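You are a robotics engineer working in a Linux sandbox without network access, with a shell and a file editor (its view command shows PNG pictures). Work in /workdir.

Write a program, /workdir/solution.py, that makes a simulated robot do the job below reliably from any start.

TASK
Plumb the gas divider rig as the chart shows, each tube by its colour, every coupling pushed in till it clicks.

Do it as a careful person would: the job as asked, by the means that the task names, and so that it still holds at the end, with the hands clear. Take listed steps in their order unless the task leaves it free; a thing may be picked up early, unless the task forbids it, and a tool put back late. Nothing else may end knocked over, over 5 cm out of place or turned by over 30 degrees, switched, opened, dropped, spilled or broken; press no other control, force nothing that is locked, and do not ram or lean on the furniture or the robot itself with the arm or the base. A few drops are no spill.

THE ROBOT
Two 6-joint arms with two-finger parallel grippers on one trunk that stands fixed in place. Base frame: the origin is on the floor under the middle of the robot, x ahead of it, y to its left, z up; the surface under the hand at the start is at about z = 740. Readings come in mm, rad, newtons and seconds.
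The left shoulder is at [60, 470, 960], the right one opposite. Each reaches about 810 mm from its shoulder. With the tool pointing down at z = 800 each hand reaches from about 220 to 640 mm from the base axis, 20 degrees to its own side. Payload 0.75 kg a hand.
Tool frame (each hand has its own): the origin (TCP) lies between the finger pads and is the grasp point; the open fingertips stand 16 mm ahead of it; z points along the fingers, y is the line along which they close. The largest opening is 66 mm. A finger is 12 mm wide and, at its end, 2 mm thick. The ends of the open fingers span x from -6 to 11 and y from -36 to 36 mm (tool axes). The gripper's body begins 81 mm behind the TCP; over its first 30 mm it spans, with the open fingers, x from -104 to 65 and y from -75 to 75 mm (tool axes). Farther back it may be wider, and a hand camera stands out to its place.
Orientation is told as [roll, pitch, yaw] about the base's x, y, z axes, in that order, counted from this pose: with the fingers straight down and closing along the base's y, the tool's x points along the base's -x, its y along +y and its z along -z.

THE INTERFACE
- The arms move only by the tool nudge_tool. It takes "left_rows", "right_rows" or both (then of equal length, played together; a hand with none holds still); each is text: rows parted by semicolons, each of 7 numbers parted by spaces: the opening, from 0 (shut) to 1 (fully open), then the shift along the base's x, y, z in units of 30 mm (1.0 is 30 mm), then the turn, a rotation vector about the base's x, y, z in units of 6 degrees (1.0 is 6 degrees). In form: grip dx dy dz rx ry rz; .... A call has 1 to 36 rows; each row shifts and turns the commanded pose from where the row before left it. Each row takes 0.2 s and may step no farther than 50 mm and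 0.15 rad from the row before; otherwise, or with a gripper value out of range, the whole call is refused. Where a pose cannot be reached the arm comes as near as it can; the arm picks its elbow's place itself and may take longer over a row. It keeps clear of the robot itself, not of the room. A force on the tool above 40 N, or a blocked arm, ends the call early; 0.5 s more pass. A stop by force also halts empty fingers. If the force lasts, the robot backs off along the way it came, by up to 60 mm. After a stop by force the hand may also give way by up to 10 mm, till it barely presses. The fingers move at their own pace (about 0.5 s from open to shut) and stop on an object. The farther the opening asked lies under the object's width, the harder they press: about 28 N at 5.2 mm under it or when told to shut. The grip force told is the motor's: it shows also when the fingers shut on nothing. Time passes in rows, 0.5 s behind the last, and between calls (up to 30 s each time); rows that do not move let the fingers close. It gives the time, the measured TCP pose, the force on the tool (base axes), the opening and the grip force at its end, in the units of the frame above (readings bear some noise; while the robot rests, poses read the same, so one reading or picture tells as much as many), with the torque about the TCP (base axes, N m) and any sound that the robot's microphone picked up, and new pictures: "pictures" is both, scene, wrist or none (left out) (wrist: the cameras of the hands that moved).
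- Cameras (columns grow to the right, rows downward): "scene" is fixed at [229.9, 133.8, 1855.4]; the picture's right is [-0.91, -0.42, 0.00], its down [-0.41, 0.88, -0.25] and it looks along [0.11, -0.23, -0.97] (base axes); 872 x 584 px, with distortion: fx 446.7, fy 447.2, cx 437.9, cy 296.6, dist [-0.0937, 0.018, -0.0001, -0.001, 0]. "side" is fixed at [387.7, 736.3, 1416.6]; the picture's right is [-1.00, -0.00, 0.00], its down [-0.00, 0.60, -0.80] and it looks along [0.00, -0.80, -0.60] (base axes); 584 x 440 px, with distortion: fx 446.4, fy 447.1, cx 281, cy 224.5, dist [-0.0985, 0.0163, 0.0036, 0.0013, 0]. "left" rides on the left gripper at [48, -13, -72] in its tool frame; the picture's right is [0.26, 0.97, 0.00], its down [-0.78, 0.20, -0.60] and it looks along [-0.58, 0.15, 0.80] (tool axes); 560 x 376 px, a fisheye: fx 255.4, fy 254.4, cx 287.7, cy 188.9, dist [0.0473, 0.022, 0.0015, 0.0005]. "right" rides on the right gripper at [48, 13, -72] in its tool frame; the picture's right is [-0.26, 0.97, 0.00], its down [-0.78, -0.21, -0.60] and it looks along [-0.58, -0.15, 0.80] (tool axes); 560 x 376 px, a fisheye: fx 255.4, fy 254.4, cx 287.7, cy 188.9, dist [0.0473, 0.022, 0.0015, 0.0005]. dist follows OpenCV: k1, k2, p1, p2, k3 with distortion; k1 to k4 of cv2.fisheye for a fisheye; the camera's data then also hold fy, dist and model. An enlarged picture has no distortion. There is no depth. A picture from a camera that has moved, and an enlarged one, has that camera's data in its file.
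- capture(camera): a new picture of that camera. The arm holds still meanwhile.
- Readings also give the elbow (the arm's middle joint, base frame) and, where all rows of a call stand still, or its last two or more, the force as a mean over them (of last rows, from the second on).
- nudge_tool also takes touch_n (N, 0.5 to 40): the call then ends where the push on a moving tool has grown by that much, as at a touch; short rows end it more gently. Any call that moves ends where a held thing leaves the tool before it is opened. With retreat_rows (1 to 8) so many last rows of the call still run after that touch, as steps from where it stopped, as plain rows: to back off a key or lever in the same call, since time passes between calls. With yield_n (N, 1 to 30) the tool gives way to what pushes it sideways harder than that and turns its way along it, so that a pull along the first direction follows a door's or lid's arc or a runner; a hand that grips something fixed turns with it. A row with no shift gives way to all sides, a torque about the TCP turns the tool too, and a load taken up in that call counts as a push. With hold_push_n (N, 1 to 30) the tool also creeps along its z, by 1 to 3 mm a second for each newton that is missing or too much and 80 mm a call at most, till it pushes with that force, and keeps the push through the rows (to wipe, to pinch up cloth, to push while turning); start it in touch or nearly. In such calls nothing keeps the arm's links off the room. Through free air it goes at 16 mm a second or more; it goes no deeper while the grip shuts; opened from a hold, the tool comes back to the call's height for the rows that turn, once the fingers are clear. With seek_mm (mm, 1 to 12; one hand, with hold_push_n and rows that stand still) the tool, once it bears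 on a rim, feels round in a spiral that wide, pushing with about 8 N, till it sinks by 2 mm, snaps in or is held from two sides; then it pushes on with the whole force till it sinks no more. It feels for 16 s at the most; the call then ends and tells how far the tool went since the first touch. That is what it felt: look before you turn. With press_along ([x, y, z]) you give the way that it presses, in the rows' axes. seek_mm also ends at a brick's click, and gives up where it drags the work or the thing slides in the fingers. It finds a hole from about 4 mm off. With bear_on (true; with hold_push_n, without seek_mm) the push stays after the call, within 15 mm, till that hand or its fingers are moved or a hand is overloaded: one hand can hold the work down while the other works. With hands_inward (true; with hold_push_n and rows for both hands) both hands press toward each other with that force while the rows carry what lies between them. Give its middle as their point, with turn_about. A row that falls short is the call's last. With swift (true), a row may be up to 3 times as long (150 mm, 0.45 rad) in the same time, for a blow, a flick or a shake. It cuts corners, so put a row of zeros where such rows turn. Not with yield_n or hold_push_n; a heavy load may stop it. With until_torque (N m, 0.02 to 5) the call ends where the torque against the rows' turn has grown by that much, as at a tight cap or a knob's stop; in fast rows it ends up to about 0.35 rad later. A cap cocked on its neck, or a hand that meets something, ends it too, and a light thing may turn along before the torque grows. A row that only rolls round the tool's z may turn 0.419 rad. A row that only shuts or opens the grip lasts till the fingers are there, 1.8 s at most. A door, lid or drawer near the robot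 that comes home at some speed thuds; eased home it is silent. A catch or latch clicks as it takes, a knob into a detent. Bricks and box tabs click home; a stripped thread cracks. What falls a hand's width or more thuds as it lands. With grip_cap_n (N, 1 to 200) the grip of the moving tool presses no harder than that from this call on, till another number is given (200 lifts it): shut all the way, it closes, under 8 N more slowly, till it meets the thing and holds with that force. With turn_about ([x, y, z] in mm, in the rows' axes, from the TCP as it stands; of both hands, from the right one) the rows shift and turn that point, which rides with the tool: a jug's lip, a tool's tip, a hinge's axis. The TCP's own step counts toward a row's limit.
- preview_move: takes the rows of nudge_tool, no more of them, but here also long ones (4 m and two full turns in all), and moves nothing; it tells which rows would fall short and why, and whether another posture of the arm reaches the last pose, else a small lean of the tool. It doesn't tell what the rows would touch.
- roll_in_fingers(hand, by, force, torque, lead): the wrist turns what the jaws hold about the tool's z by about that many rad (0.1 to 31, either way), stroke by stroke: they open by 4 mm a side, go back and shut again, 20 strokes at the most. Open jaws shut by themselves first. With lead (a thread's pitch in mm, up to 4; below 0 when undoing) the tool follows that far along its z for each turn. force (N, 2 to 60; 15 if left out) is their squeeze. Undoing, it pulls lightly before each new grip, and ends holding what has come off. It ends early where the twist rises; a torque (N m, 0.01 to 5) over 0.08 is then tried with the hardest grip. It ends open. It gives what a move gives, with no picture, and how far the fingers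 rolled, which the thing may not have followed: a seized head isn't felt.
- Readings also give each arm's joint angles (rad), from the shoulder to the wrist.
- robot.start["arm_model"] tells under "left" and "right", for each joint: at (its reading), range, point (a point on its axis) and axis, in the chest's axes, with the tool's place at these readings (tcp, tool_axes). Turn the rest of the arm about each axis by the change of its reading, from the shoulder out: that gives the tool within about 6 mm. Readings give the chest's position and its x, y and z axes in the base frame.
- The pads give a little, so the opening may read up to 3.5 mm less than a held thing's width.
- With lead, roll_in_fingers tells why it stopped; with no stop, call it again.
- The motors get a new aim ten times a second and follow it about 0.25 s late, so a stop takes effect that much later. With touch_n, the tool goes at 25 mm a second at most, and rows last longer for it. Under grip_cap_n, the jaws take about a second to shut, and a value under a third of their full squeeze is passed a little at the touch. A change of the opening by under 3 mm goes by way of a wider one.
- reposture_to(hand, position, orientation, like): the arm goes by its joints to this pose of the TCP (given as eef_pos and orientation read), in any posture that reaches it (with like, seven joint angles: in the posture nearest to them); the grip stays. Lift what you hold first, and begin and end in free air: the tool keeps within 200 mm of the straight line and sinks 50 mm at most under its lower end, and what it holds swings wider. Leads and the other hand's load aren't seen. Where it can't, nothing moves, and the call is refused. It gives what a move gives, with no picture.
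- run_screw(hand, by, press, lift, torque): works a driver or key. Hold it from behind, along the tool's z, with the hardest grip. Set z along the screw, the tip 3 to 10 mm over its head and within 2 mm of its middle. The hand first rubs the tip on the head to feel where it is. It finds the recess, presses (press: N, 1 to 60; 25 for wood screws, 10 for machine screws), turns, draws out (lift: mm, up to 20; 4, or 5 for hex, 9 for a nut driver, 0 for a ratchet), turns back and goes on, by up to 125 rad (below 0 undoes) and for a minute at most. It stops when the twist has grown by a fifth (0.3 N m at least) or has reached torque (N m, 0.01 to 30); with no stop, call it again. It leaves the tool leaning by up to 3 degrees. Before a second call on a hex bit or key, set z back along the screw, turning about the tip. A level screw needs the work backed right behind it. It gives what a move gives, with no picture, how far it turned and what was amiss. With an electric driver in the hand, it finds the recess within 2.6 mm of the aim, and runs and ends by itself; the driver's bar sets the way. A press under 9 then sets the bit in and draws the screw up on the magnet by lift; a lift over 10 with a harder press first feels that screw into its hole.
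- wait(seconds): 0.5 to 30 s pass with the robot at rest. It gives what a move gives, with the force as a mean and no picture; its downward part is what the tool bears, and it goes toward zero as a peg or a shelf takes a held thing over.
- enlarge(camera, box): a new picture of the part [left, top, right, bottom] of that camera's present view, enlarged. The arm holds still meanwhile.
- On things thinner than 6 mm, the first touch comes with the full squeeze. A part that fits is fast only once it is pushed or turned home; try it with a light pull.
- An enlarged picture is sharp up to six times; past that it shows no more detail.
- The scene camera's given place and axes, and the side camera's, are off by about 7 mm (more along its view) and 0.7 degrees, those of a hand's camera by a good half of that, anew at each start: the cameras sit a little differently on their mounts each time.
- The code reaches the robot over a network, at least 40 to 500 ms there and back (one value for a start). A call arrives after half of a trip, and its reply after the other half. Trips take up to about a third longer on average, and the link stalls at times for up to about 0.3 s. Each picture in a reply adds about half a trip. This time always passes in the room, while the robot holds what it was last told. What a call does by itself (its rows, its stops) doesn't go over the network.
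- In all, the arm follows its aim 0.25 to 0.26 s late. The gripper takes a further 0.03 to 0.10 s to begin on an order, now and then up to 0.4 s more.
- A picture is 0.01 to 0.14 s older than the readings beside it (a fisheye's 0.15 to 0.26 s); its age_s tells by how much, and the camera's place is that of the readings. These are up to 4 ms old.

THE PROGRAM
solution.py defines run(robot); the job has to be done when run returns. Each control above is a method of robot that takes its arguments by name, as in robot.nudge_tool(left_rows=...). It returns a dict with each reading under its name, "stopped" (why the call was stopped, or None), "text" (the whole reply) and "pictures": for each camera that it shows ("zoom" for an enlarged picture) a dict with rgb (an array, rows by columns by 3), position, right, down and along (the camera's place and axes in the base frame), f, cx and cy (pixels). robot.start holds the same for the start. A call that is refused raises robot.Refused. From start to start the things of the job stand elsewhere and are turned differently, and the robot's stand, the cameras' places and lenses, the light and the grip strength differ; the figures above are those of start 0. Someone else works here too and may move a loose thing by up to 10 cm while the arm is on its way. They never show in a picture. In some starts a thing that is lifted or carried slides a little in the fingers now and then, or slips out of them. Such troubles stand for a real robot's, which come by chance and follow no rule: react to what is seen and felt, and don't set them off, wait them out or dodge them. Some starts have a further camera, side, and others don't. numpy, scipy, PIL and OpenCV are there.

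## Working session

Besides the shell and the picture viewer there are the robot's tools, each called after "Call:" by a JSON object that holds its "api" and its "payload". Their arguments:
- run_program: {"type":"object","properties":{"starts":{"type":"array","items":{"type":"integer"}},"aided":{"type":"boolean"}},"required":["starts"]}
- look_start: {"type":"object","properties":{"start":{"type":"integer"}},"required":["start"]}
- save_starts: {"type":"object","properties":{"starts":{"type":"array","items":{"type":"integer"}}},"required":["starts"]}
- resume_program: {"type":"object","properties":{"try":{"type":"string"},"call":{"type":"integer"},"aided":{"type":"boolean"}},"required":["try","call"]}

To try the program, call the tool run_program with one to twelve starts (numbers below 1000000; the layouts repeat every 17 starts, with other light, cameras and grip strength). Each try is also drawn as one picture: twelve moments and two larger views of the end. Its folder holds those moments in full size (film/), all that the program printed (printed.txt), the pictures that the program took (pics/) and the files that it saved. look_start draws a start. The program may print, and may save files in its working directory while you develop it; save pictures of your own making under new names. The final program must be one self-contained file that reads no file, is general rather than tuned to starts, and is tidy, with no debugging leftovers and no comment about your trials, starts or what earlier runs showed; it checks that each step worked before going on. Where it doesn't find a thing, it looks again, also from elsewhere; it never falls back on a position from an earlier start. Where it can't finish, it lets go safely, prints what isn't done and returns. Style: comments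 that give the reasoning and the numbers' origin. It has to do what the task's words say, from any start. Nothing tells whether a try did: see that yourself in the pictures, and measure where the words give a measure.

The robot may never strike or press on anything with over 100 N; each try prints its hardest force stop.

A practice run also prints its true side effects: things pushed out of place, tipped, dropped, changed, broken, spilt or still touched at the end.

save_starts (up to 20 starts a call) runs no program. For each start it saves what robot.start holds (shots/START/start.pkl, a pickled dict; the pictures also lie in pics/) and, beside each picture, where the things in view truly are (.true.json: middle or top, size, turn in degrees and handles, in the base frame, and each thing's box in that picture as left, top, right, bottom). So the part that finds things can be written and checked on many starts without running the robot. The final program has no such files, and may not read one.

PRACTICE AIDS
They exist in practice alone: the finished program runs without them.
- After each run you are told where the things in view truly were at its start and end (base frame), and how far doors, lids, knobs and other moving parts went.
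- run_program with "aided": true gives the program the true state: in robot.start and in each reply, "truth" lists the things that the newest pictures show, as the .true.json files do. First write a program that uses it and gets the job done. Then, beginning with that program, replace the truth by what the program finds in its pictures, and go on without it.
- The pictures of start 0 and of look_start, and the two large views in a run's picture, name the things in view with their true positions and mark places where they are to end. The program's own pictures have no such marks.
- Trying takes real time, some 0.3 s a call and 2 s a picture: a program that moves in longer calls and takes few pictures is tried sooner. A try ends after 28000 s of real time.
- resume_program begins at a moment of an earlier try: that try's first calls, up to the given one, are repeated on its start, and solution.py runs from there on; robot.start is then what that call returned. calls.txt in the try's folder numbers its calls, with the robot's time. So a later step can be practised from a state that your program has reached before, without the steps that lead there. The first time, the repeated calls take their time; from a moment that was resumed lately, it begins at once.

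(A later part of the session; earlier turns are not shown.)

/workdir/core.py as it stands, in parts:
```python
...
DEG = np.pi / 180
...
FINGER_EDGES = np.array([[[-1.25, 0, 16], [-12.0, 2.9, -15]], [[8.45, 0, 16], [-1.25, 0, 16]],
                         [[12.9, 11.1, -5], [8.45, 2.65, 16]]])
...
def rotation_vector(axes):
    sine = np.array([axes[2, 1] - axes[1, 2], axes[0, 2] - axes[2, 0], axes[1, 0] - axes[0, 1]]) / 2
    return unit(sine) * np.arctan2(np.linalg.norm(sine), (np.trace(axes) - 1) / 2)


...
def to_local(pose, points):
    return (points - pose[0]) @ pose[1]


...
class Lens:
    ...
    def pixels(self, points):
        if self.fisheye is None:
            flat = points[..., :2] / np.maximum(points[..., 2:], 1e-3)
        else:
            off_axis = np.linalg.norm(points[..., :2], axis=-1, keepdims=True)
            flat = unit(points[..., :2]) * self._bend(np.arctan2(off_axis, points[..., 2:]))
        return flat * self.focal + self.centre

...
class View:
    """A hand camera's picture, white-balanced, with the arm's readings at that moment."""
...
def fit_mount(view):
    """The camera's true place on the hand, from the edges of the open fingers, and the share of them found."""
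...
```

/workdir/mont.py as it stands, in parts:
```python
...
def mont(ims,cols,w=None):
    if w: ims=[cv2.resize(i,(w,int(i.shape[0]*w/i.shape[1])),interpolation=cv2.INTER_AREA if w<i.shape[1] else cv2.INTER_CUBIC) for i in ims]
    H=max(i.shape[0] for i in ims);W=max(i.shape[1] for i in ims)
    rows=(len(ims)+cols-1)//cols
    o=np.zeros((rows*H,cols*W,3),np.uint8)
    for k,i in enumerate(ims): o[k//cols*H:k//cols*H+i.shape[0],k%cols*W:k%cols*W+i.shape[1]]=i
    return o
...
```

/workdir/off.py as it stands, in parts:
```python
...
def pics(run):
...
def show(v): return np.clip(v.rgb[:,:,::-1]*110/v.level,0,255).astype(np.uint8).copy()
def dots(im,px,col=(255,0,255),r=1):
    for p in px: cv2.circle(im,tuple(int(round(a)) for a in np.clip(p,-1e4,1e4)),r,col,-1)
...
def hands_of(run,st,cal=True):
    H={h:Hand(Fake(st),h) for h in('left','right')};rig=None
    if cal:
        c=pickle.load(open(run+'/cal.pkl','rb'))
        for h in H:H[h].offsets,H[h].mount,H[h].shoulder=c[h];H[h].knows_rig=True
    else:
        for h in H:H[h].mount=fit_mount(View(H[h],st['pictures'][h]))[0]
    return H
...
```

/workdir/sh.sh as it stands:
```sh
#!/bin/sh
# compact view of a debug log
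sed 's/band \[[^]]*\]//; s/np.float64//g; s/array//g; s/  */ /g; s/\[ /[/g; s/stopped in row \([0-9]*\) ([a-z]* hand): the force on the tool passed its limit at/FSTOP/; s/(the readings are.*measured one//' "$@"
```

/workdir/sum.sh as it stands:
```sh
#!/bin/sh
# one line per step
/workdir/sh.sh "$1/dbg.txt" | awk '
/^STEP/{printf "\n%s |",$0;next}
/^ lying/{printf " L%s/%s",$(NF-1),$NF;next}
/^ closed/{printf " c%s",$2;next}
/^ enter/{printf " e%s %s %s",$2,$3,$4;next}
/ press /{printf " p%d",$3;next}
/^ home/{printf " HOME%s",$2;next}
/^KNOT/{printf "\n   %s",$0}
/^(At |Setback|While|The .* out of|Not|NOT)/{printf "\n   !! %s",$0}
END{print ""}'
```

```bash
cd /workdir && cat off.py dev.py tail_res.py t17.py ed.py mont.py
```

```text
# offline helpers: rebuild Views of a logged run
import core, glob, json, pickle, cv2, numpy as np, sys
from core import *
from dev import load
from mont import mont
np.set_printoptions(suppress=True,linewidth=200,precision=2)
def loadpic(f):
    d=json.load(open(f[:-4]+'.json')); d['rgb']=cv2.imread(f)[:,:,::-1].copy(); return d
def pics(run):
    lg=load(run);P=[(f,json.load(open(f[:-4]+'.json'))) for f in sorted(glob.glob(run+'/pics/*.png'),key=lambda f:int(f.split('/')[-1].split('_')[0]))];out=[];last=lg[0][3]
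    for n,name,kw,r in lg:
        if 'left_eef_pos' in r:last=r
        for c,p in r['pictures'].items():
            for i,(f,j) in enumerate(P):
                if f.endswith(c+'.png') and np.allclose(j['position'],p['position'],atol=.01) and abs(j['f']-p['f'])<.01:
                    out.append((n,kw.get('camera',c),last,f));P.pop(i);break
    st=dict(lg[0][3]);st['pictures']={c:loadpic(f) for n,c,_,f in out if n==0}
    return st,lg,out
def mkview(arms,p):
    n,c,r,f=p;arms[c].read(r);v=View(arms[c],loadpic(f));v.n=n;v.file=f;return v
def show(v): return np.clip(v.rgb[:,:,::-1]*110/v.level,0,255).astype(np.uint8).copy()
def dots(im,px,col=(255,0,255),r=1):
    for p in px: cv2.circle(im,tuple(int(round(a)) for a in np.clip(p,-1e4,1e4)),r,col,-1)
class Fake:
    def __init__(s,st): s.start=st
def hands_of(run,st,cal=True):
    H={h:Hand(Fake(st),h) for h in('left','right')};rig=None
    if cal:
        c=pickle.load(open(run+'/cal.pkl','rb'))
        for h in H:H[h].offsets,H[h].mount,H[h].shoulder=c[h];H[h].knows_rig=True
    else:
        for h in H:H[h].mount=fit_mount(View(H[h],st['pictures'][h]))[0]
    return H
def truths(lg,upto=1e9):
    T={}
    for l in lg:
        if l[0]>upto:break
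        for t in l[3].get('truth',[]):
            if 'coupling' in t['name']:
                a=np.radians(t['yaw']+90);T[(t['name'].split()[0],tuple(t['centre']))]=(np.array(t['centre'])-7*np.array([np.cos(a),np.sin(a),0]),a)
    return T

BGR={'red':(0,0,255),'yellow':(0,200,230),'green':(0,170,0),'blue':(255,80,0),'purple':(200,0,160)}
def drawmap(b,k=1.5):
    im=np.full((int(340*k),int(1100*k),3),255,np.uint8);px=lambda p:np.c_[(170-p[:,1])*k,(10-p[:,0])*k]
    dots(im,px(PORTS),(0,0,0),5)
    for c,t in b.tubes.items():
        for p,z in zip(px(t),t[:,2]):dots(im,[p],BGR[c],1 if z<8 else 2 if z<20 else 3)
    for c in b.couplings:
        sp=c.spine()
        for p,r in zip(px(sp),sp[:,3]):cv2.circle(im,tuple(p.round().astype(int)),int(r*k),BGR[c.colour],1)
    return im
import numpy as np, pickle
from scipy.spatial.transform import Rotation as Rot
R0=np.diag([-1.,1,-1])
class Log:
    """wraps robot, logs every reply (without rgb)"""
    def __init__(s,robot):
        s._r=robot; s.start=robot.start; s.Refused=robot.Refused; s.n=0
        s._f=open('log.pkl','wb'); s._put('start',{},robot.start)
    def _put(s,name,kw,r):
        q=dict(r); q['pictures']={c:{k:v for k,v in p.items() if k!='rgb'} for c,p in r.get('pictures',{}).items()}
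        pickle.dump((s.n,name,kw,q),s._f); s._f.flush()
    def __getattr__(s,name):
        f=getattr(s._r,name)
        def g(**kw):
            s.n+=1
            r=f(**kw); s._put(name,kw,r); return r
        return g
def load(run):
    out=[]
    with open(run+'/log.pkl','rb') as f:
        while True:
            try: out.append(pickle.load(f))
            except EOFError: break
    return out
def pose(r,h):
    return np.array(r[h+'_eef_pos']), Rot.from_euler('xyz',r[h+'_orientation']).as_matrix()@R0
def toolR(yaw,tilt,roll=0):
    return Rot.from_euler('z',yaw,degrees=True).as_matrix()@Rot.from_euler('x',roll,degrees=True).as_matrix()@Rot.from_euler('y',-tilt,degrees=True).as_matrix()@R0
class Arm:
    def __init__(s,robot,h):
        s.r=robot;s.h=h;s.p,s.R=pose(robot.start,h);s.g=1.
    def go(s,p,R=None,g=None,still=1,step=35,**kw):
        p=np.array(p,float); R=s.R if R is None else R
        if g is not None:s.g=g
        d=p-s.p; w=Rot.from_matrix(R@s.R.T).as_rotvec()
        n=int(max(1,np.ceil(np.linalg.norm(d)/step),np.ceil(np.linalg.norm(w)/.12)))
        row=lambda d,w:' '.join('%.5f'%x for x in [s.g,*(d/30),*(np.degrees(w)/6)])
        rows=[row(d/n,w/n)]*n+[row(d*0,w*0)]*still
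        r=s.r.nudge_tool(**{s.h+'_rows':';'.join(rows)},**kw)
        s.p,s.R=p,R
        mp,mR=pose(r,s.h)
        print(s.r.n,s.h,'cmd',p.round(1),'err',(mp-p).round(1),np.degrees(Rot.from_matrix(mR@R.T).as_rotvec()).round(2),'F',r[s.h+'_ft_force'],'op',r[s.h+'_opening'],r['stopped'],'t',r['time'])
        s.last=r
        return r
J6=[0,1,3,4,5,6]
def rotm(w):
    a=np.linalg.norm(w)
    if a<1e-12: return np.eye(3)
    k=np.asarray(w)/a;K=np.array([[0,-k[2],k[1]],[k[2],0,-k[0]],[-k[1],k[0],0]])
    return np.eye(3)+np.sin(a)*K+(1-np.cos(a))*K@K
def rotv(R): return Rot.from_matrix(R).as_rotvec()
class Kin:
    def __init__(s,start,h):
        m=start['arm_model'][h]; c=np.array(start['chest position']);A=np.array(start['chest axes']).T
        s.at=np.array(m['at'])[J6]; s.pt=np.array(m['point'])[J6]@A.T+c; s.ax=np.array(m['axis'])[J6]@A.T
        s.ax/=np.linalg.norm(s.ax,axis=1)[:,None]
        s.tcp=A@np.array(m['tcp'])+c; s.R=Rot.from_matrix(A@np.array(m['tool_axes']).T).as_matrix(); s.rng=np.array(m['range'])[J6]
    def fk(s,q,jac=False):
        R=np.eye(3);t=np.zeros(3);P=[];W=[]
        for i in range(6):
            P.append(R@s.pt[i]+t);W.append(R@s.ax[i])
            Q=rotm(s.ax[i]*(q[i]-s.at[i])); t=t+R@(s.pt[i]-Q@s.pt[i]); R=R@Q
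        p=R@s.tcp+t
        if jac:
            W=np.array(W);return p,R@s.R,np.vstack([np.cross(W,p-np.array(P)).T,W.T])
        return p,R@s.R
    def ik(s,p,R,q):
        q=np.array(q,float)
        for i in range(30):
            a,B,J=s.fk(q,True); e=np.r_[p-a,rotv(R@B.T)]
            d=np.linalg.solve(J,e); q+=d*min(1,.3/max(1e-9,abs(d).max()))
            if abs(d).max()<1e-7:break
        return q
BAND=np.array([3,15,8,2,5,2])*1e-3
class Arm2:
    def __init__(s,robot,h,off,start=None):
        s.r=robot;s.h=h;s.K=Kin(start or robot.start,h);s.off=np.radians(off);s.g=1.;s.slack=np.zeros(6);s.read(robot.start)
    def read(s,r):
        s.last=r;s.rp,s.rR=pose(r,s.h);s.q=s.K.ik(s.rp,s.rR,np.array(r[s.h+'_joint angles'])[J6]);s.p,s.R=s.K.fk(s.q+s.off)
    def row(s,d,w): return ' '.join('%.5f'%x for x in [s.g,*(np.array(d)/30),*(np.degrees(w)/6)])
    def raw(s,rows,**kw):
        r=s.r.nudge_tool(**{s.h+'_rows':';'.join(rows)},**kw);s.read(r)
        extra=[k+': '+str(v) for k,v in r.items() if not k.startswith(('left','right','chest')) and k not in('stopped','text','time','pictures','truth')]
        print(s.r.n,s.h,'at',s.p.round(1),'F',r[s.h+'_ft_force'],'op',r[s.h+'_opening'],r[s.h+'_grasp_force'],r['stopped'],'t',r['time'],extra,flush=True)
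        return r
    def go(s,p,R,g=None,still=1,step=30,n=1,tol=.5,**kw):
        if g is not None:s.g=g
        for i in range(n):
            qt=s.K.ik(np.array(p,float),R,s.q+s.off)-s.off;dq=qt-s.q
            want=np.where(abs(dq)>6e-4,BAND*np.sign(dq),s.slack);dc=dq+.8*(want-s.slack)
            a,B=s.K.fk(s.q+dc);d=a-s.rp;w=rotv(B@s.rR.T)
            m=int(max(1,np.ceil(np.linalg.norm(d)/step),np.ceil(np.linalg.norm(w)/.12)));q0=s.q
            r=s.raw([s.row(d/m,w/m)]*m+[s.row(d*0,w*0)]*still,**kw)
            mv=s.q-q0;s.slack=np.where(abs(mv)>3e-3,BAND*np.sign(mv),np.clip(s.slack+dc-mv,-BAND,BAND))
            print('     err',(s.p-p).round(1),np.degrees(rotv(s.R@R.T)).round(1))
            if np.linalg.norm(s.p-p)<tol or r['stopped']:break
        return r
def zoomat(robot,P,cam,X,w):
    d=np.array(X)-P['position'];u=P['cx']+P['f']*(d@P['right'])/(d@P['along']);v=P['cy']+P['f']*(d@P['down'])/(d@P['along']);w=P['f']*w/(d@P['along'])
    return robot.enlarge(camera=cam,box=[int(u-w),int(v-w),int(u+w),int(v+w)])


import sys; sys.path.insert(0,'/workdir')
from dev import Log
import time,pickle
def resumed(robot,run,plugged):
    sys.stdout=open('dbg.txt','w',buffering=1);np.set_printoptions(suppress=True,linewidth=250,legacy='1.25')
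    import off
    robot=Log(robot);st=off.pics('/workdir/runs/'+run)[0];cal=pickle.load(open('/workdir/runs/'+run+'/cal.pkl','rb'))
    job=Job(off.Fake(st));job.robot=robot;job.unsurveyed={};job.plugged=set(plugged)
    for h in job.hands:
        h.offsets,h.mount,h.shoulder=cal[h.name];h.knows_rig=True;h.robot=robot;h.read(robot.start);h.grip=0. if h.opening<15 else h.opening/66
    return job
# re-plan at the logged steps of a run, from the newest station views before each step
from off import *
import time,re,io,contextlib
def steps(run):
    out=[];plugged=set()
    for l in open(run+'/dbg.txt'):
        if l.startswith('STEP'): out.append((int(l.split()[1]),set(plugged),l.strip()))
        m=re.match(r'The .* clicked into (.*)\.',l)
        if m: plugged.add(PORT_NAMES.index(m.group(1)))
    return out
def station_views(H,P,upto):
    hs=list(H.values());V={}
    for stn in Job.STATIONS:
        h=hs[0] if stn[1]>hs[0].shoulder[0][1]-hs[0].told_shoulder[1] else hs[1];pose=h.overlook(stn[:2],stn[2])
        if not pose: print('no station',stn);continue
        for p in P[::-1]:
            if 0<p[0]<=upto and p[1]==h.name and not p[3].endswith('zoom.png'):
                h.read(p[2])
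                if np.linalg.norm(h.pose[0]-pose[0])<20: V[stn]=mkview(H,p);break
    return list(V.values())
if __name__=='__main__':
    run=sys.argv[1];st,lg,P=pics(run);H=hands_of(run,st);hs=list(H.values());ims=[]
    for n,plugged,line in steps(run):
        if len(sys.argv)>2 and str(n) not in sys.argv[2:]:continue
        buf=io.StringIO()
        with contextlib.redirect_stdout(buf):
            V=station_views(H,P,n);t=time.time();b=BenchMap(V,plugged);t1=time.time();c,m=plan(hs,b,[],Counter())
        if len(sys.argv)>2:print(buf.getvalue())
        print(re.sub(' +',' ',line)[:70],'|| now',len(V),len(b.couplings),[e.colour for e in b.loose if e.faint],c.colour,c.port,type(m).__name__,m.hand.name,m.goal[0].round(),'%.1f %.1f'%(t1-t,time.time()-t1))
        ims.append(drawmap(b,1.))
    cv2.imwrite('v/a.png',mont(ims,2,760))
def edit(f,*pairs):
    p='/workdir/src/'+f;s=open(p).read()
    for a,b in zip(pairs[::2],pairs[1::2]):
        if isinstance(a,tuple):
            i=s.index(a[0]);j=s.index(a[1],i) if a[1] else len(s);s=s[:i]+b+s[j:]
        else:
            assert s.count(a)==1,(f,a,s.count(a));s=s.replace(a,b)
    open(p,'w').write(s)
import sys,cv2,numpy as np
def mont(ims,cols,w=None):
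    if w: ims=[cv2.resize(i,(w,int(i.shape[0]*w/i.shape[1])),interpolation=cv2.INTER_AREA if w<i.shape[1] else cv2.INTER_CUBIC) for i in ims]
    H=max(i.shape[0] for i in ims);W=max(i.shape[1] for i in ims)
    rows=(len(ims)+cols-1)//cols
    o=np.zeros((rows*H,cols*W,3),np.uint8)
    for k,i in enumerate(ims): o[k//cols*H:k//cols*H+i.shape[0],k%cols*W:k%cols*W+i.shape[1]]=i
    return o
if __name__=='__main__':
    out,cols,w=sys.argv[1],int(sys.argv[2]),int(sys.argv[3])
    ims=[]
    for f in sys.argv[4:]:
        i=cv2.imread(f); cv2.putText(i,f.split('/')[-1][:-4],(4,16),0,0.55,(0,255,255),1); ims.append(i)
    cv2.imwrite(out,mont(ims,cols,w))
```

```bash
cd /workdir && cat > t23.py <<'E'
from off import *
ims=[]
for run,h in [a.split(':') for a in sys.argv[1:]]:
    run='runs/'+run
    st,lg,P=pics(run);H=hands_of(run,st,False)
    v=View(H[h],st['pictures'][h]);m,f=fit_mount(v);print(run,h,m[0],rotation_vector(H[h].told_mount[1].T@m[1])/DEG,f)
    k=3;im=cv2.resize(show(v),None,fx=k,fy=k,interpolation=cv2.INTER_CUBIC)
    for side in (1,-1):
        for a,b in FINGER_EDGES:
            line=(np.linspace(a,b,14)+Y*v.opening/2)*[1,side,1]
            dots(im,(v.lens.pixels(to_local(m,line))+.5)*k-.5,r=1)
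    ims.append(im[300:900,200:1500])
cv2.imwrite('v/a.png',mont(ims,1))
E
python3 t23.py 020_start36:right 020_start41:right
```

```text
runs/020_start36 right [ 52.47  14.98 -75.1 ] [ 0.33 -0.29  0.81] 0.84375
runs/020_start41 right [ 57.95   9.96 -75.36] [0.08 0.   0.08] 0.875
```

View /workdir/v/a.png

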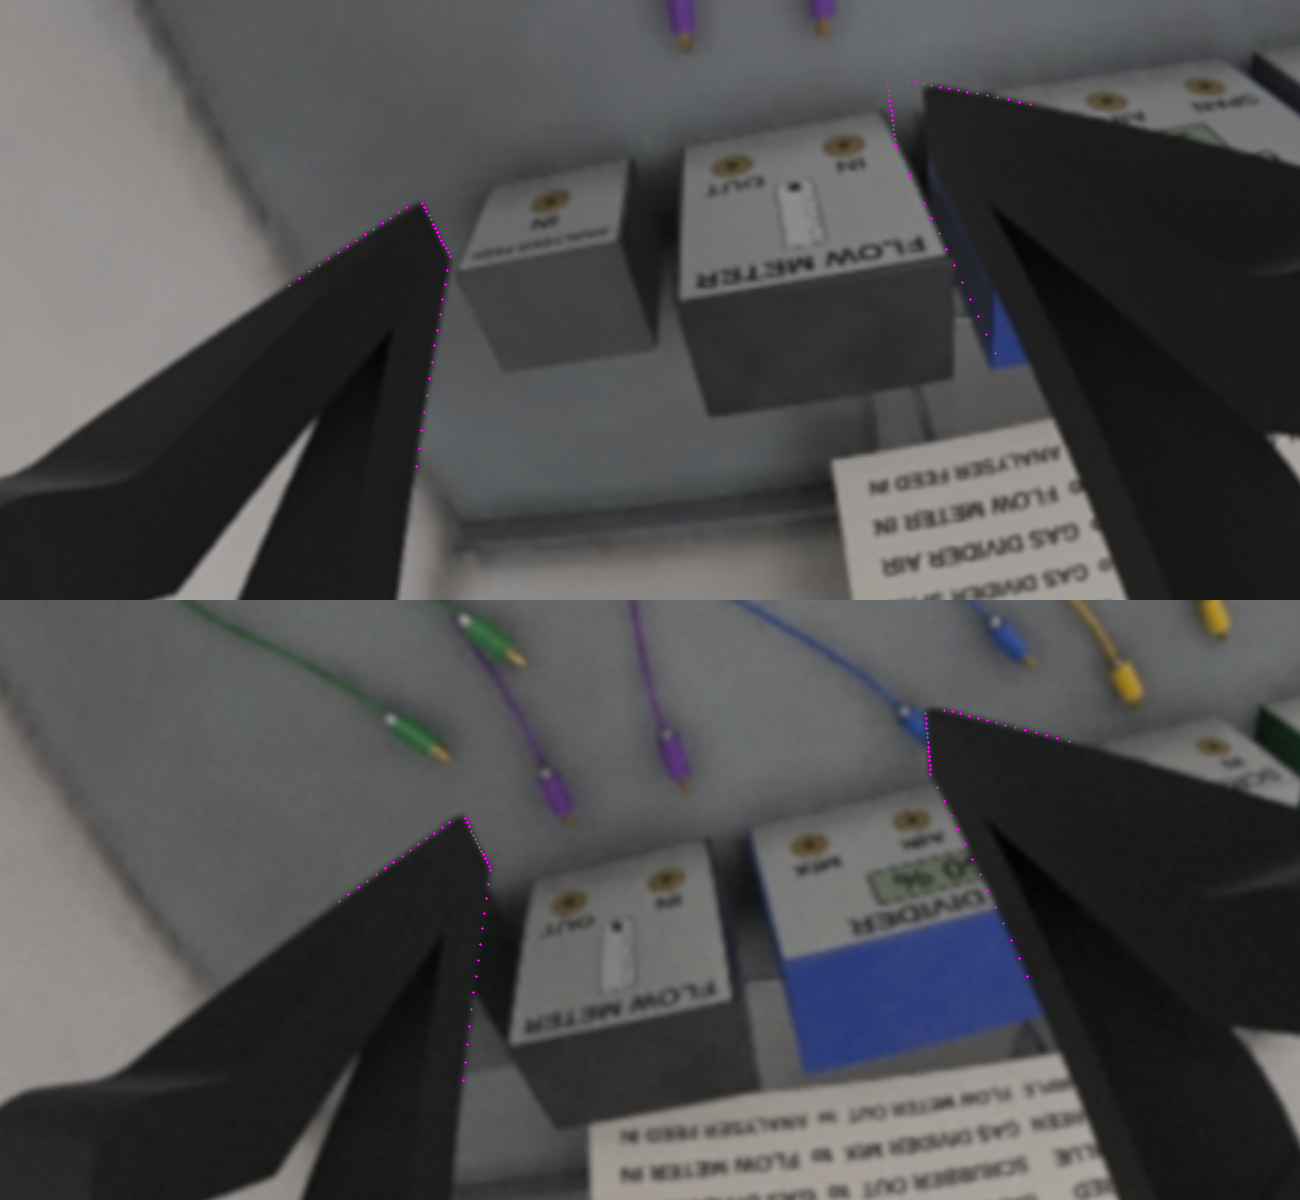

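```bash
cd /workdir && ./sum.sh runs/020_start40 | cut -c1-200 | head -40; ls runs/020_start40 runs/020_start40/film; python3 mont.py v/a.png 2 760 $(ls runs/020_start40/map*.png | head -8)
```

```text
   KNOT 26 ('blue', 'purple') False []
STEP 26 blue [-115. -429. 7.] -5 -> 5 right [30. 0.] 0 0.0 -2 [15. 15.] -1.0 | L476/1.0 c13.0 e[6.3 -0. -0.1] p10 p17 p22 p25
   !! At divider AIR, the right arm FSTOP 40 N  HOME[13.6
STEP 54 red [-53. -2. 7.] -13 -> 0 left [20. 0.] 0 0.05 -2 [15. 15.] -1.0 | L488/0.97 c13.0 e[4.7 -0.1 -0.3] p10 p17 p22 p25 HOME[12.7
STEP 80 green [-178. -580. 7.] 11 -> 6 right [30. 0.] 0 0.87 -7 [8.8 15. ] 3.0 | L493/1.0 c13.0 e[6.9 0. -0.4] p10 p17 p22 HOME[14.5
STEP 105 purple [-78. -590. 7.] -18 -> 9 park [-110. -532. 7.] 0 right [30. 0.] 0 0.69 -2 [15. 15.] -1.0 | L508/0.99 c13.0
STEP 123 green [-158. -657. 7.] -35 -> 7 right [30. 0.] 0 0.12 -2 [15. 15.] -1.0 | L504/0.99 c12.8 e[5.2 0. -0.7] p10 p17 p22 p25 HOME[14.8
STEP 151 purple [-107. -532. 7.] 5 -> 9 right [20. 0.] 0 0.1 -2 [15. 15.] -1.0 | L530/0.99 c13.0 e[6. -0.1 -0.2] p10 p17 p22 HOME[13.6
STEP 178 purple [-55. -514. 7.] -15 -> 8 right [40. 0.] 0 0.37 -2 [9.8 15. ] -1.0 | L428/0.99 c13.0 e[6.5 0. -0.1] p10 p17 p22 p25 HOME[14.2
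STEP 208 red [-74. -79. 7.] -15 -> 4 park [-70. -32. 7.] 0 left [15. 0.] 0 2.02 -2 [15. 15.] -1.0 | L512/1.0 c12.8
STEP 223 yellow [-127. -178. 7.] 29 -> 1 left [30. 0.] 0 0.0 -2 [15. 15.] -1.0 | L531/0.99 c13.0 e[6. -0.2 0.1] p10 p17 p22 p25 HOME[12.4
STEP 250 yellow [-89. -249. 7.] 33 -> 2 left [45. 0.] -20 0.77 -2 [15. 15.] -1.0 | L411/0.99 c13.0 e[5. 0.2 0.4] p10 p17 p22 HOME[12.
STEP 277 blue [-37. -184. 7.] 42 -> 3 park [-70. -142. 7.] 20 left [45. 0.] -20 0.53 -7 [8.8 15. ] 3.0 |
   !! Setback: the blue coupling doesn't show where it was seen
STEP 292 blue [-38. -183. 7.] 44 -> 3 park [-70. -142. 7.] 20 left [45. 0.] -20 0.52 -7 [8.8 15. ] 3.0 |
   !! Setback: the blue coupling doesn't show where it was seen
STEP 307 blue [-38. -182. 7.] 40 -> 3 park [-70. -142. 7.] 20 left [45. 0.] -20 0.52 -7 [8.8 15. ] 3.0 |
   !! Setback: the blue coupling doesn't show where it was seen
STEP 322 blue [-38. -183. 7.] 46 -> 3 park [-70. -142. 7.] 20 left [45. 0.] -20 0.52 -7 [8.8 15. ] 3.0 |
   !! Setback: the blue coupling doesn't show where it was seen
STEP 337 blue [-38. -183. 7.] 43 -> 3 park [-70. -142. 7.] 20 left [45. 0.] -20 0.52 -7 [8.8 15. ] 3.0 |
   !! Setback: the blue coupling doesn't show where it was seen
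STEP 352 blue [-38. -183. 7.] 46 -> 3 park [-70. -142. 7.] 20 left [45. 0.] -20 0.52 -7 [8.8 15. ] 3.0 |
   !! Setback: the blue coupling doesn't show where it was seen
STEP 367 blue [-38. -183. 7.] 44 -> 3 park [-70. -142. 7.] 20 left [45. 0.] -20 0.52 -7 [8.8 15. ] 3.0 |
   !! Setback: the blue coupling doesn't show where it was seen
STEP 382 blue [-38. -183. 7.] 45 -> 3 park [-70. -142. 7.] 20 left [45. 0.] -20 0.52 -7 [8.8 15. ] 3.0 |
   !! Setback: the blue coupling doesn't show where it was seen
STEP 397 blue [-38. -184. 7.] 45 -> 3 park [-70. -142. 7.] 20 left [45. 0.] -20 0.52 -7 [8.8 15. ] 3.0 |
   !! Setback: the blue coupling doesn't show where it was seen
STEP 412 blue [-38. -182. 7.] 46 -> 3 park [-70. -142. 7.] 20 left [45. 0.] -20 0.52 -7 [8.8 15. ] 3.0 |
   !! Setback: the blue coupling doesn't show where it was seen
STEP 427 blue [-38. -183. 7.] 44 -> 3 park [-70. -142. 7.] 20 left [45. 0.] -20 0.52 -7 [8.8 15. ] 3.0 |
   !! Setback: the blue coupling doesn't show where it was seen
STEP 442 blue [-38. -183. 7.] 42 -> 3 park [-70. -142. 7.] 20 left [45. 0.] -20 0.52 -7 [8.8 15. ] 3.0 |
   !! Setback: the blue coupling doesn't show where it was seen
STEP 457 blue [-38. -183. 7.] 44 -> 3 park [-70. -142. 7.] 20 left [45. 0.] -20 0.52 -7 [8.8 15. ] 3.0 |
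   !! Setback: the blue coupling doesn't show where it was seen
STEP 472 blue [-38. -183. 7.] 44 -> 3 park [-70. -142. 7.] 20 left [45. 0.] -20 0.52 -7 [8.8 15. ] 3.0 |
runs/020_start40:
cal.pkl
calls.txt
dbg.txt
film
film.png
knot026.png
log.pkl
map024.png
map054.png
map079.png
map105.png
map123.png
map151.png
map178.png
map207.png
map223.png
map249.png
map276.png
map291.png
map306.png
map321.png
map336.png
map351.png
map366.png
map381.png
map396.png
map411.png
map426.png
map441.png
map456.png
map471.png
pics
printed.txt
solution.py

runs/020_start40/film:
00_0s.png
01_39s.png
02_82s.png
03_118s.png
04_172s.png
05_242s.png
06_376s.png
07_552s.png
08_736s.png
09_862s.png
10_1012s.png
11_1168s.png
```

View /workdir/v/a.png

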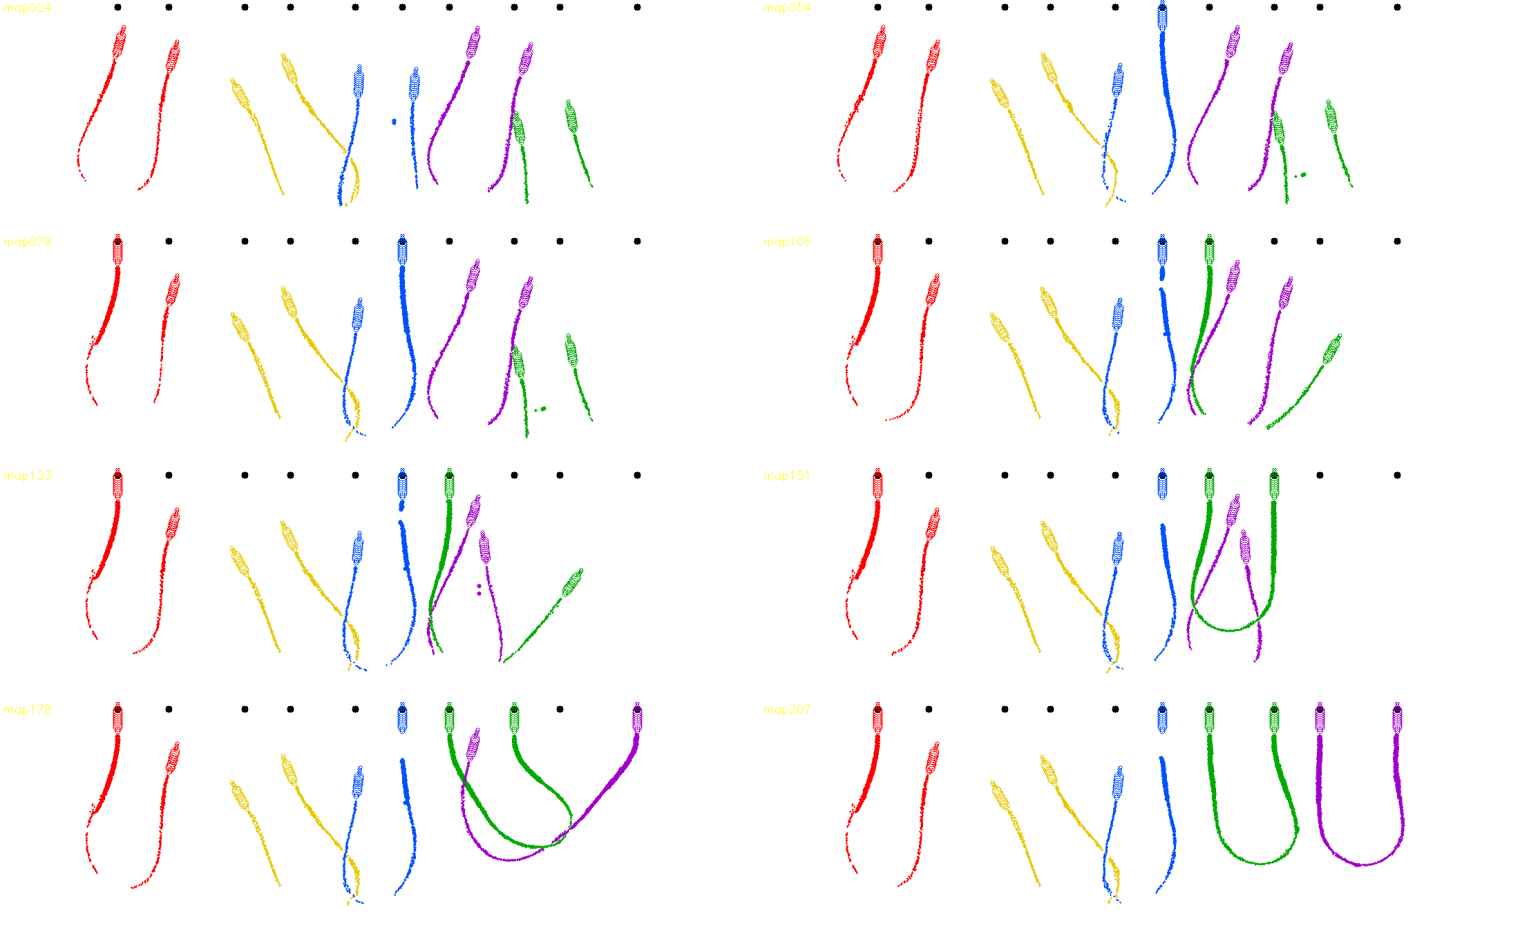

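```bash
cd /workdir && python3 mont.py v/a.png 2 760 runs/020_start40/map{223,249,276}.png runs/020_start40/film/11_1168s.png;  python3 -c "
import cv2;print(cv2.imread('/workdir/runs/020_start40/film/11_1168s.png').shape)"; grep -n "option" runs/020_start40/dbg.txt | sed -n 30,52p; cat t22.py
```

```text
(400, 640, 3)
268:   option 6.48 yellow [ -92. -249.    7.] 2 ('left', 0.48) 0.0 ['yellow']
308:   option 0.12 purple [ -55. -514.    7.] 8 ('right', 0.37) 0.25 []
309:   option 2.00 yellow [-128. -177.    7.] 1 ('left', 0.0) 0.0 ['red']
310:   option 6.14 blue [-109. -348.    7.] 3 ('right', 0.64) 0.0 ['yellow']
311:   option 6.40 yellow [ -91. -248.    7.] 2 ('left', 0.4) 0.0 ['yellow']
312:   option 27.20 red [-74. -80.   7.] 4 None 0.0 ['blue', 'yellow', 'yellow']
352:   option 2.00 yellow [-128. -178.    7.] 1 ('left', 0.0) 0.0 ['red']
353:   option 6.14 blue [-110. -348.    7.] 3 ('right', 0.64) 0.0 ['yellow']
354:   option 6.48 yellow [ -91. -248.    7.] 2 ('left', 0.48) 0.0 ['yellow']
355:   option 27.20 red [-74. -79.   7.] 4 None 0.0 ['blue', 'yellow', 'yellow']
378:   option 0.00 yellow [-127. -178.    7.] 1 ('left', 0.0) 0.0 []
379:   option 6.14 blue [-109. -348.    7.] 3 ('right', 0.64) 0.0 ['yellow']
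380:   option 6.49 yellow [ -91. -249.    7.] 2 ('left', 0.49) 0.0 ['yellow']
381:   option 27.20 red [-68. -33.   7.] 4 None 0.0 ['blue', 'yellow', 'yellow']
419:   option 0.27 yellow [ -89. -249.    7.] 2 ('left', 0.77) 0.0 []
420:   option 5.71 blue [-110. -335.    7.] 3 ('left', 0.21) 0.0 ['yellow']
421:   option 25.20 red [-68. -33.   7.] 4 None 0.0 ['blue', 'yellow']
461:   option 3.70 blue [ -37. -184.    7.] 3 None 3.0 []
462:   option 21.20 red [-68. -33.   7.] 4 None 0.0 []
486:   option 4.40 blue [ -38. -183.    7.] 3 None 3.0 []
487:   option 21.20 red [-68. -33.   7.] 4 None 0.0 []
511:   option 5.10 blue [ -38. -182.    7.] 3 None 3.0 []
512:   option 21.20 red [-69. -33.   7.] 4 None 0.0 []
from t17 import *
run='runs/020_start40';st,lg,P=pics(run);H=hands_of(run,st)
ims=[cv2.imread(f) for f in sorted(glob.glob(run+'/map*.png')) if int(f[-7:-4]) in (24,223,250,277,222,249,276)]
a=mont(ims,2,700)
b=mont([show(mkview(H,p)) for p in P if p[0] in (279,278)]+[show(v) for v in near_views(station_views(H,P,277),np.array([-40,-183,7.]),1)],3,466)
w=min(a.shape[1],b.shape[1]);cv2.imwrite('v/a.png',np.vstack([a[:,:w],b[:,:w]]))
```

View /workdir/v/a.png

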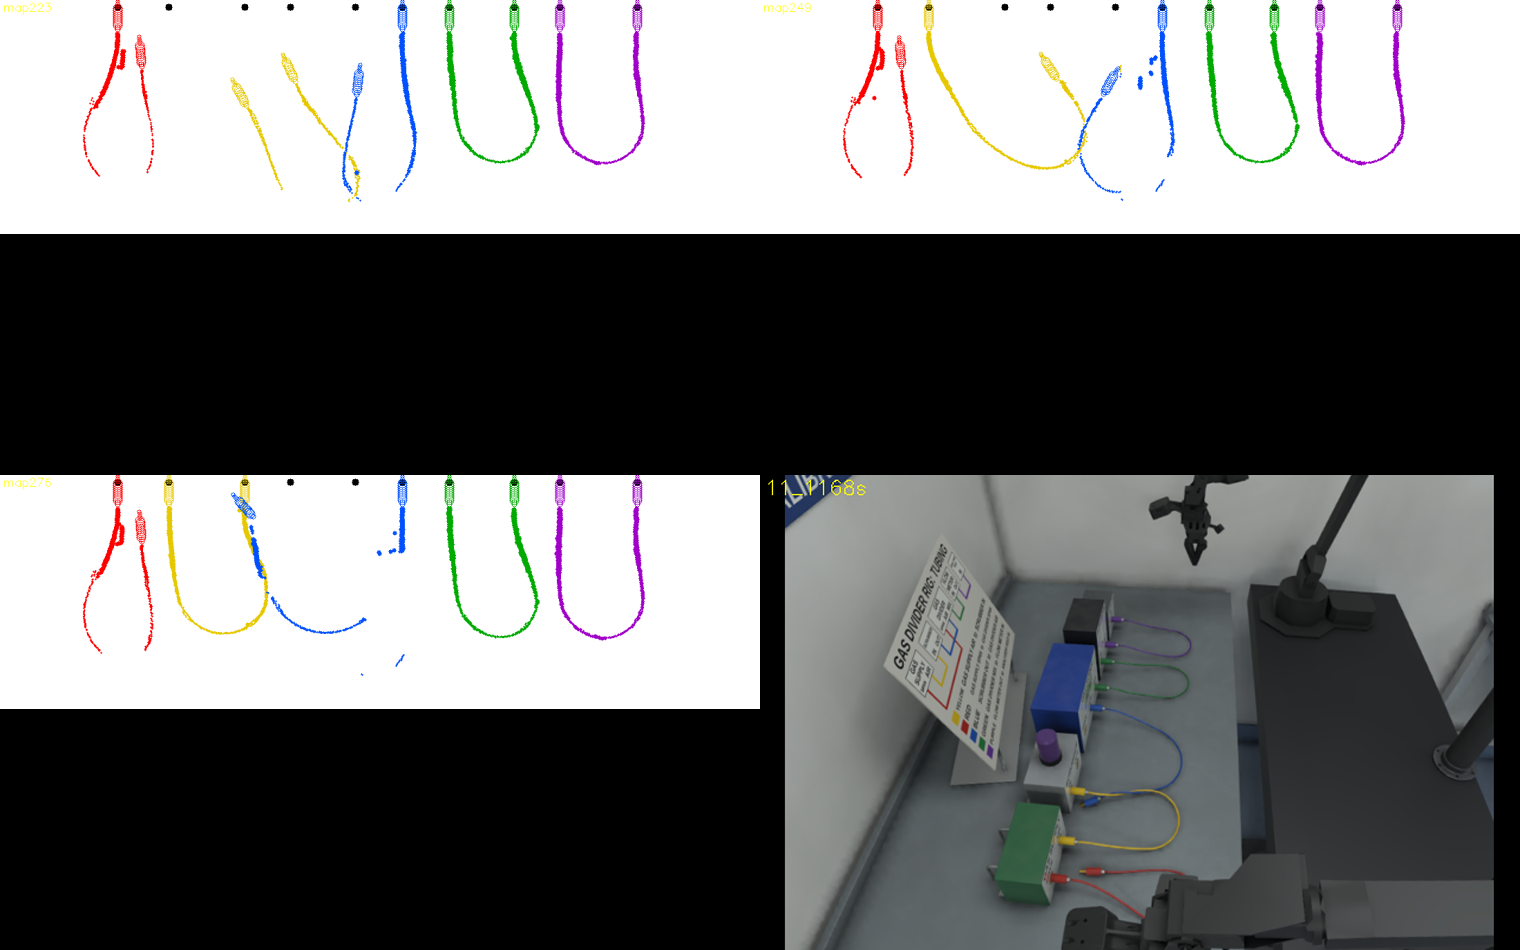

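```bash
cd /workdir && ./sum.sh runs/020_start50 | cut -c1-200; ./sh.sh runs/020_start50/dbg.txt | grep -n -B8 -A12 "FSTOP" | sed -n 1,60p | cut -c1-220
```

```text
   KNOT 26 ('blue', 'purple') True [(217, 'blue')]
STEP 26 blue [-95. -470. 7.] 9 -> 3 park [-130. -362. 7.] 20 right [30. 0.] 0 1.22 -2 [15. 15.] -1.0 | L533/0.99 c12.9
   KNOT 47 ('blue', 'purple') True [(208, 'blue')]
STEP 48 blue [-130. -362. 7.] 25 -> 3 left [45. 0.] -20 0.74 -2 [15. 15.] -1.0 | L464/1.0 c13.3 e[6.8 0. -0.3] p10 p17 p22 p25 HOME[13.5
   KNOT 80 ('blue', 'purple') True [(47, 'blue')]
STEP 80 blue [-79. -546. 7.] -29 -> 5 right [30. 0.] 0 0.0 -2 [15. 15.] -1.0 | L512/1.0 c12.9 e[4.5 -0.1 -0. p10 p17 p22 p25
   !! At divider AIR, the right arm FSTOP 40 N  HOME[13.7
STEP 111 purple [-80. -593. 7.] 2 -> 9 right [30. 0.] -10 0.23 -2 [15. 15.] -1.0 | L539/1.0 c12.9 e[4.9 0.5 -0.5] p10 p17 p22 p25 p28 HOME[13.9
STEP 142 purple [-81. -513. 7.] 29 -> 8 right [40. 0.] -10 0.91 -2 [15. 15.] -1.0 | L540/1.0 c12.9 e[6.8 0.1 0.1] p10 p17 p22 p25 HOME[13.6
STEP 173 green [-73. -707. 7.] -15 -> 6 right [30. 0.] -10 0.12 -2 [15. 15.] -1.0 | L485/0.99 c12.9 e[5.7 0.2 -0.3] p10 p17 p22 HOME[13.1
STEP 203 green [-93. -785. 7.] -29 -> 7 right [30. 0.] -10 0.16 -2 [15. 15.] -1.0 | L525/1.0 c12.9 e[4. -0.1 -0.4] p10 p17 p22 p25 HOME[13.6
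STEP 232 red [-96. 7. 7.] -22 -> 0 left [20. 0.] -20 1.52 -2 [15. 15.] -1.0 | L509/0.99
   !! Setback: the left arm FSTOP 40 N 
STEP 250 red [-128. -67. 7.] -25 -> 4 park [-130. -52. 7.] 0 left [0. 0.] 0 0.24 -2 [15. 15.] -1.0 | L527/0.94 c12.9
STEP 267 yellow [-50. -201. 7.] -7 -> 1 left [30. 0.] 0 0.04 -2 [15. 15.] -1.0 | L486/0.99 c12.9 e[0.9 -0.3 -2.4] p10 p17 p22 p25 p28 p32
   !! At supply AIR, the left arm FSTOP 40 N  p10 p17 p22 HOME[12.6
STEP 303 yellow [-62. -280. 7.] -11 -> 2 left [40. 0.] 0 0.05 -2 [13.2 15. ] -1.0 | L425/0.99 c12.9 e[5.9 -0.2 0. p10 p17 p22 HOME[13.5
STEP 332 red [-96. 6. 7.] -24 -> 0 left [20. 0.] -20 1.33 -2 [15. 15.] -1.0 | L501/0.99 c12.9 e[6.3 0.1 -0.4] p10 p17 p22 HOME[12.8
STEP 357 red [-129. -56. 7.] -11 -> 4 left [30. 0.] 0 0.96 -2 [15. 11.3] -1.0 | L529/0.97 c12.9 e[4.2 0. -0.5] p10 p17 p22 p25 HOME[12.9
160- port [-0.7 0.2 -0.2] 78
161- 94 right [-39.3 -411.7 49.7] err [-0.2 0.2 -1. ] [-0. 0.1 -0.2] q [51 56 68 -35 42 75] dq [1 3 -2 0 2 3] F [-11.4 -13.9 3.2] 12.9 219.8
162- tip [-6.2 0.1 -1. ]
163- 95 right [-28.6 -411.8 50.7] err [-2.5 0.1 0.1] [0. 0.3 -0.3] q [50 57 65 -34 43 73] dq [3 -3 4 6 4 3] F [-17.5 -17.6 5.4] 12.9 221.6
164- enter [4.5 -0.1 -0. ]
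165- 96 press 10.0 [2.5 -0.2 0.2] [-0.1 0.1 0.2] F [-5.4 1.3 2.1] []
166- 97 press 17.0 [1.7 -0.4 0. ] [-0.3 -0.2 0.6] F [-23.3 -14.2 2.5] []
167- 98 press 22.0 [3.2 -0.4 -0.3] [-0.3 -0.4 0.5] F [-23.2 -12.1 2. ] []
168: 99 press 25.0 [1.7 0.1 0. ] [-0.3 -0.2 -0. ] F [-0.7 -1. -0.3] FSTOP 40 N  snap []
169:At divider AIR, the right arm FSTOP 40 N 
170- home [13.7 -0. 0.2]
171-The blue tube has clicked into divider AIR.
172- 103 right [-34.8 -412.9 95.6] err [-1.2 -1.5 -6.3] [-0.6 0.8 0.1] q [51 52 65 -32 48 69] dq [-2 11 -2 9 4 -10] F [13. 15.4 -6. ] 30.0 232.3
173- 104 right [-75.7 -473.8 159.7] err [-1.8 -0.9 -0.3] [-0. 1.1 -0.5] q [42 42 65 -3 70 30] dq [-4 3 -6 13 17 0] F [-1.8 0.2 -7.7] 30.0 234.8
174- 105 right [-184.2 -601.1 199.3] err [6.1 3.5 14.3] [1.1 -1.6 -0. ] q [39 8 107 -4 59 26] dq [-2 -21 -27 -2 13 -1] F [9.3 10.7 0.9] 30.0 237.7
175- 106 right [-73.9 -731. 158.5] err [0. 1.8 -1.5] [0.5 0.3 -0.3] q [11 21 98 -1 56 -3] dq [0 5 -2 11 -1 -1] F [-13.9 -0.9 -0.8] 30.0 240.2
176- 107 right [-160.9 -802.6 243.4] err [-0.4 1.1 2.7] [0.2 -0.1 0.5] q [0 0 106 -2 73 1] dq [1 -5 -5 4 8 -9] F [11.2 0.2 0.9] 30.0 242.2
177- 108 left [-190. -52.9 181.6] err [-2.5 0.4 -3.4] [0.8 0.4 -0.2] q [-36 9 109 0 60 -23] dq [-8 7 4 9 4 -9] F [-10.1 7.9 0.2] 30.0 244.7
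178- 109 left [-71.3 -183.8 153.1] err [-0.3 1.1 -6.9] [-0. 0.3 0.2] q [-40 42 67 -1 69 -26] dq [3 7 12 -4 -16 -1] F [-14. 12.5 -1.6] 30.0 247.6
179- 110 left [-185.1 -312.5 185.5] err [2.3 0.7 0.5] [0.4 -0.6 -0.2] q [-59 45 54 1 79 -46] dq [0 2 -5 13 4 1] F [-10.9 19.3 -4.6] 30.0 250.1
180- spot red [-130.4 -66. 7. ] [-127.9 -66.7 7. ] [-25. 0.] 547 3
181- spot red [-94.2 5. 7. ] [-96.7 6.7 7. ] [-22. 0.] 635 3
--
371- option 2.04 yellow [-50. -201. 7.] 1 ('left', 0.04) 0.0 ['red']
372- option 2.33 red [-128. -67. 7.] 4 ('left', 0.95) 0.0 []
373- option 6.05 yellow [-62. -280. 7.] 2 ('left', 0.05) 0.0 ['yellow']
374-STEP 232 red [-96. 7. 7.] -22 -> 0 left [20. 0.] -20 1.52 -2 [15. 15.] -1.0
375- 233 left [-114.7 17.9 78.9] err [-6.5 0.1 3. ] [-1.3 2. -0. ] q [-12 23 119 -31 26 53] dq [14 -13 2 -35 49 31] F [3.9 -2. 6.1] 30.0 529.2
376- lying [-96.7 6.8 9.1] [-24. -2.8] moved [-0.7 0.1 2.1] 68 509 0.99
377- 235 left [-94.9 8.8 40.3] err [3.1 0.6 3.5] [0. -0.6 -0.2] q [-15 32 114 -28 21 52] dq [3 -7 -5 6 2 1] F [-9.7 3.8 5.3] 30.0 531.7
378- 236 left [-102.6 8.9 18.8] err [-4.5 0.8 2. ] [0.1 0.3 -0.4] q [-15 35 115 -33 18 57] dq [-1 -13 13 9 6 -3] F [-6.6 5.5 21.2] 30.4 533.5
379: 237 left [-101.7 9.3 18.7] err [-3.7 1.2 1.9] [0.4 0.4 -1.1] q [-15 35 115 -32 18 57] dq [1 -10 7 22 15 -1] F [3.6 1.3 5.1] 32.0 FSTOP 40 N  534.8
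380:Setback: the left arm FSTOP 40 N 
381- 240 left [-104.9 13.9 83.3] err [2.9 -1.5 -0.5] [-0. -0.4 0. ] q [-14 24 115 -21 28 46] dq [-3 7 -7 0 -7 -2] F [-2.1 -0.8 -10.2] 30.0 538.9
382- 241 left [-68.6 75.2 158.4] err [2.4 0.2 -1.6] [0.5 0.4 0. ] q [-8 22 97 -2 58 6] dq [-3 14 -14 9 8 -7] F [-13.5 1.7 -2.4] 30.0 541.5
383- 242 left [-190.4 -52.7 183.1] err [-3. 0.6 -1.9] [0.2 0. 0.1] q [-36 9 109 -1 59 -23] dq [-5 -4 11 3 -5 -9] F [11. -7.3 -2.9] 30.0 544.0
384- 243 left [-70.1 -185.4 151.7] err [0.9 -0.5 -8.3] [0.6 0.4 -0.4] q [-40 42 66 0 70 -26] dq [-1 21 -7 2 -2 6] F [-14.8 14.2 -0.5] 30.0 546.9
385- 244 left [-186.4 -313.5 184.2] err [1.1 -0.3 -0.8] [0.3 -0.4 0.2] q [-59 45 54 1 79 -46] dq [-2 5 -5 9 2 -8] F [-10.3 19.8 -3.4] 30.0 549.4
386- 245 left [-168.6 135.6 254.8] err [-2.6 -1.4 12.1] [-1. -0.1 0.1] q [1 -1 105 -3 77 0] dq [7 -21 -21 -17 40 10] F [12.9 0.5 3.1] 30.0 553.6
387- 246 right [-191.6 -864.3 190.1] err [-1.2 0.3 5.1] [0.7 -1. -0.4] q [-15 -3 120 2 58 -30] dq [-13 -22 3 19 6 -15] F [12.2 -1.8 2.1] 30.0 556.0
388- 247 right [-74.1 -732.4 153.9] err [-0.3 0.5 -6.1] [-0.5 0.7 0.4] q [11 22 98 -2 56 -3] dq [5 17 -2 -8 -1 2] F [-12.4 -3.6 0.6] 30.0 558.5
389- 248 right [-189.2 -608.6 189.5] err [1.1 -4. 4.5] [-0.2 -0.6 0. ] q [38 8 108 -4 59 26] dq [-6 -15 1 -10 9 -2] F [11.4 7.8 -1. ] 30.0 561.0
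390- 249 right [-76.4 -471.3 150.4] err [-2.5 1.6 -9.6] [-0.5 0.8 -0.1] q [43 43 66 -4 68 30] dq [5 19 0 3 -3 6] F [-14.1 -14.1 -1.9] 30.0 563.9
391- seat green 6 [-3. -1.1] 426 1
392- seat green 7 [-2.1 -2.4] 336 1
--
444- tip [-6. 0.2 -0.2]
445- 281 left [-29.2 -74.2 48.4] err [-6. -0.4 -2. ] [0. 0.7 0.3] q [-31 40 98 36 23 -65] dq [-7 -4 13 -7 4 -7] F [-24.8 10. 10.2] 12.9 632.3
446- enter [0.9 -0.3 -2.4]
447- 282 press 10.0 [3. -0. -2.] [0.1 -0. 0.3] F [-6.7 0. 2.5] []
448- 283 press 17.0 [2.4 0.4 -1.8] [0.2 -0.1 -0.2] F [-18.1 6.1 0.8] []
449- 284 press 22.0 [0.8 0.2 -1.8] [0. 0.1 -0.1] F [-23.8 4.9 4.7] []
450- 285 press 25.0 [1.2 0.3 -1.9] [-0.1 0.1 0. ] F [-30.7 9. 5.7] []
451- 286 press 28.0 [0.6 0.3 -1.9] [0.1 0.2 0. ] F [-36.6 11.4 6.5] []
452: 287 press 32.0 [0.4 0.1 -1.4] [-0.1 0.1 0.4] F [-0.4 -0.8 4.3] FSTOP 40 N  []
453:At supply AIR, the left arm FSTOP 40 N 
454- held [(([3. , 0.1, 9.9]), ([24.1, -1. ]), 0.88), (([3. , 0.1, 9.8]), ([24., -1.]), 0.88)] [4.7 0.1 6.4] 12 474
455- port [0.3 0.3 0.2] 37
456- 290 press 10.0 [0.3 0. -0.3] [0.3 0. -0.1] F [-27.3 9.7 9.5] []
457- 291 press 17.0 [2.5 -0.2 -0.3] [0.2 0.1 -0.2] F [-25.3 6.5 8.6] []
```

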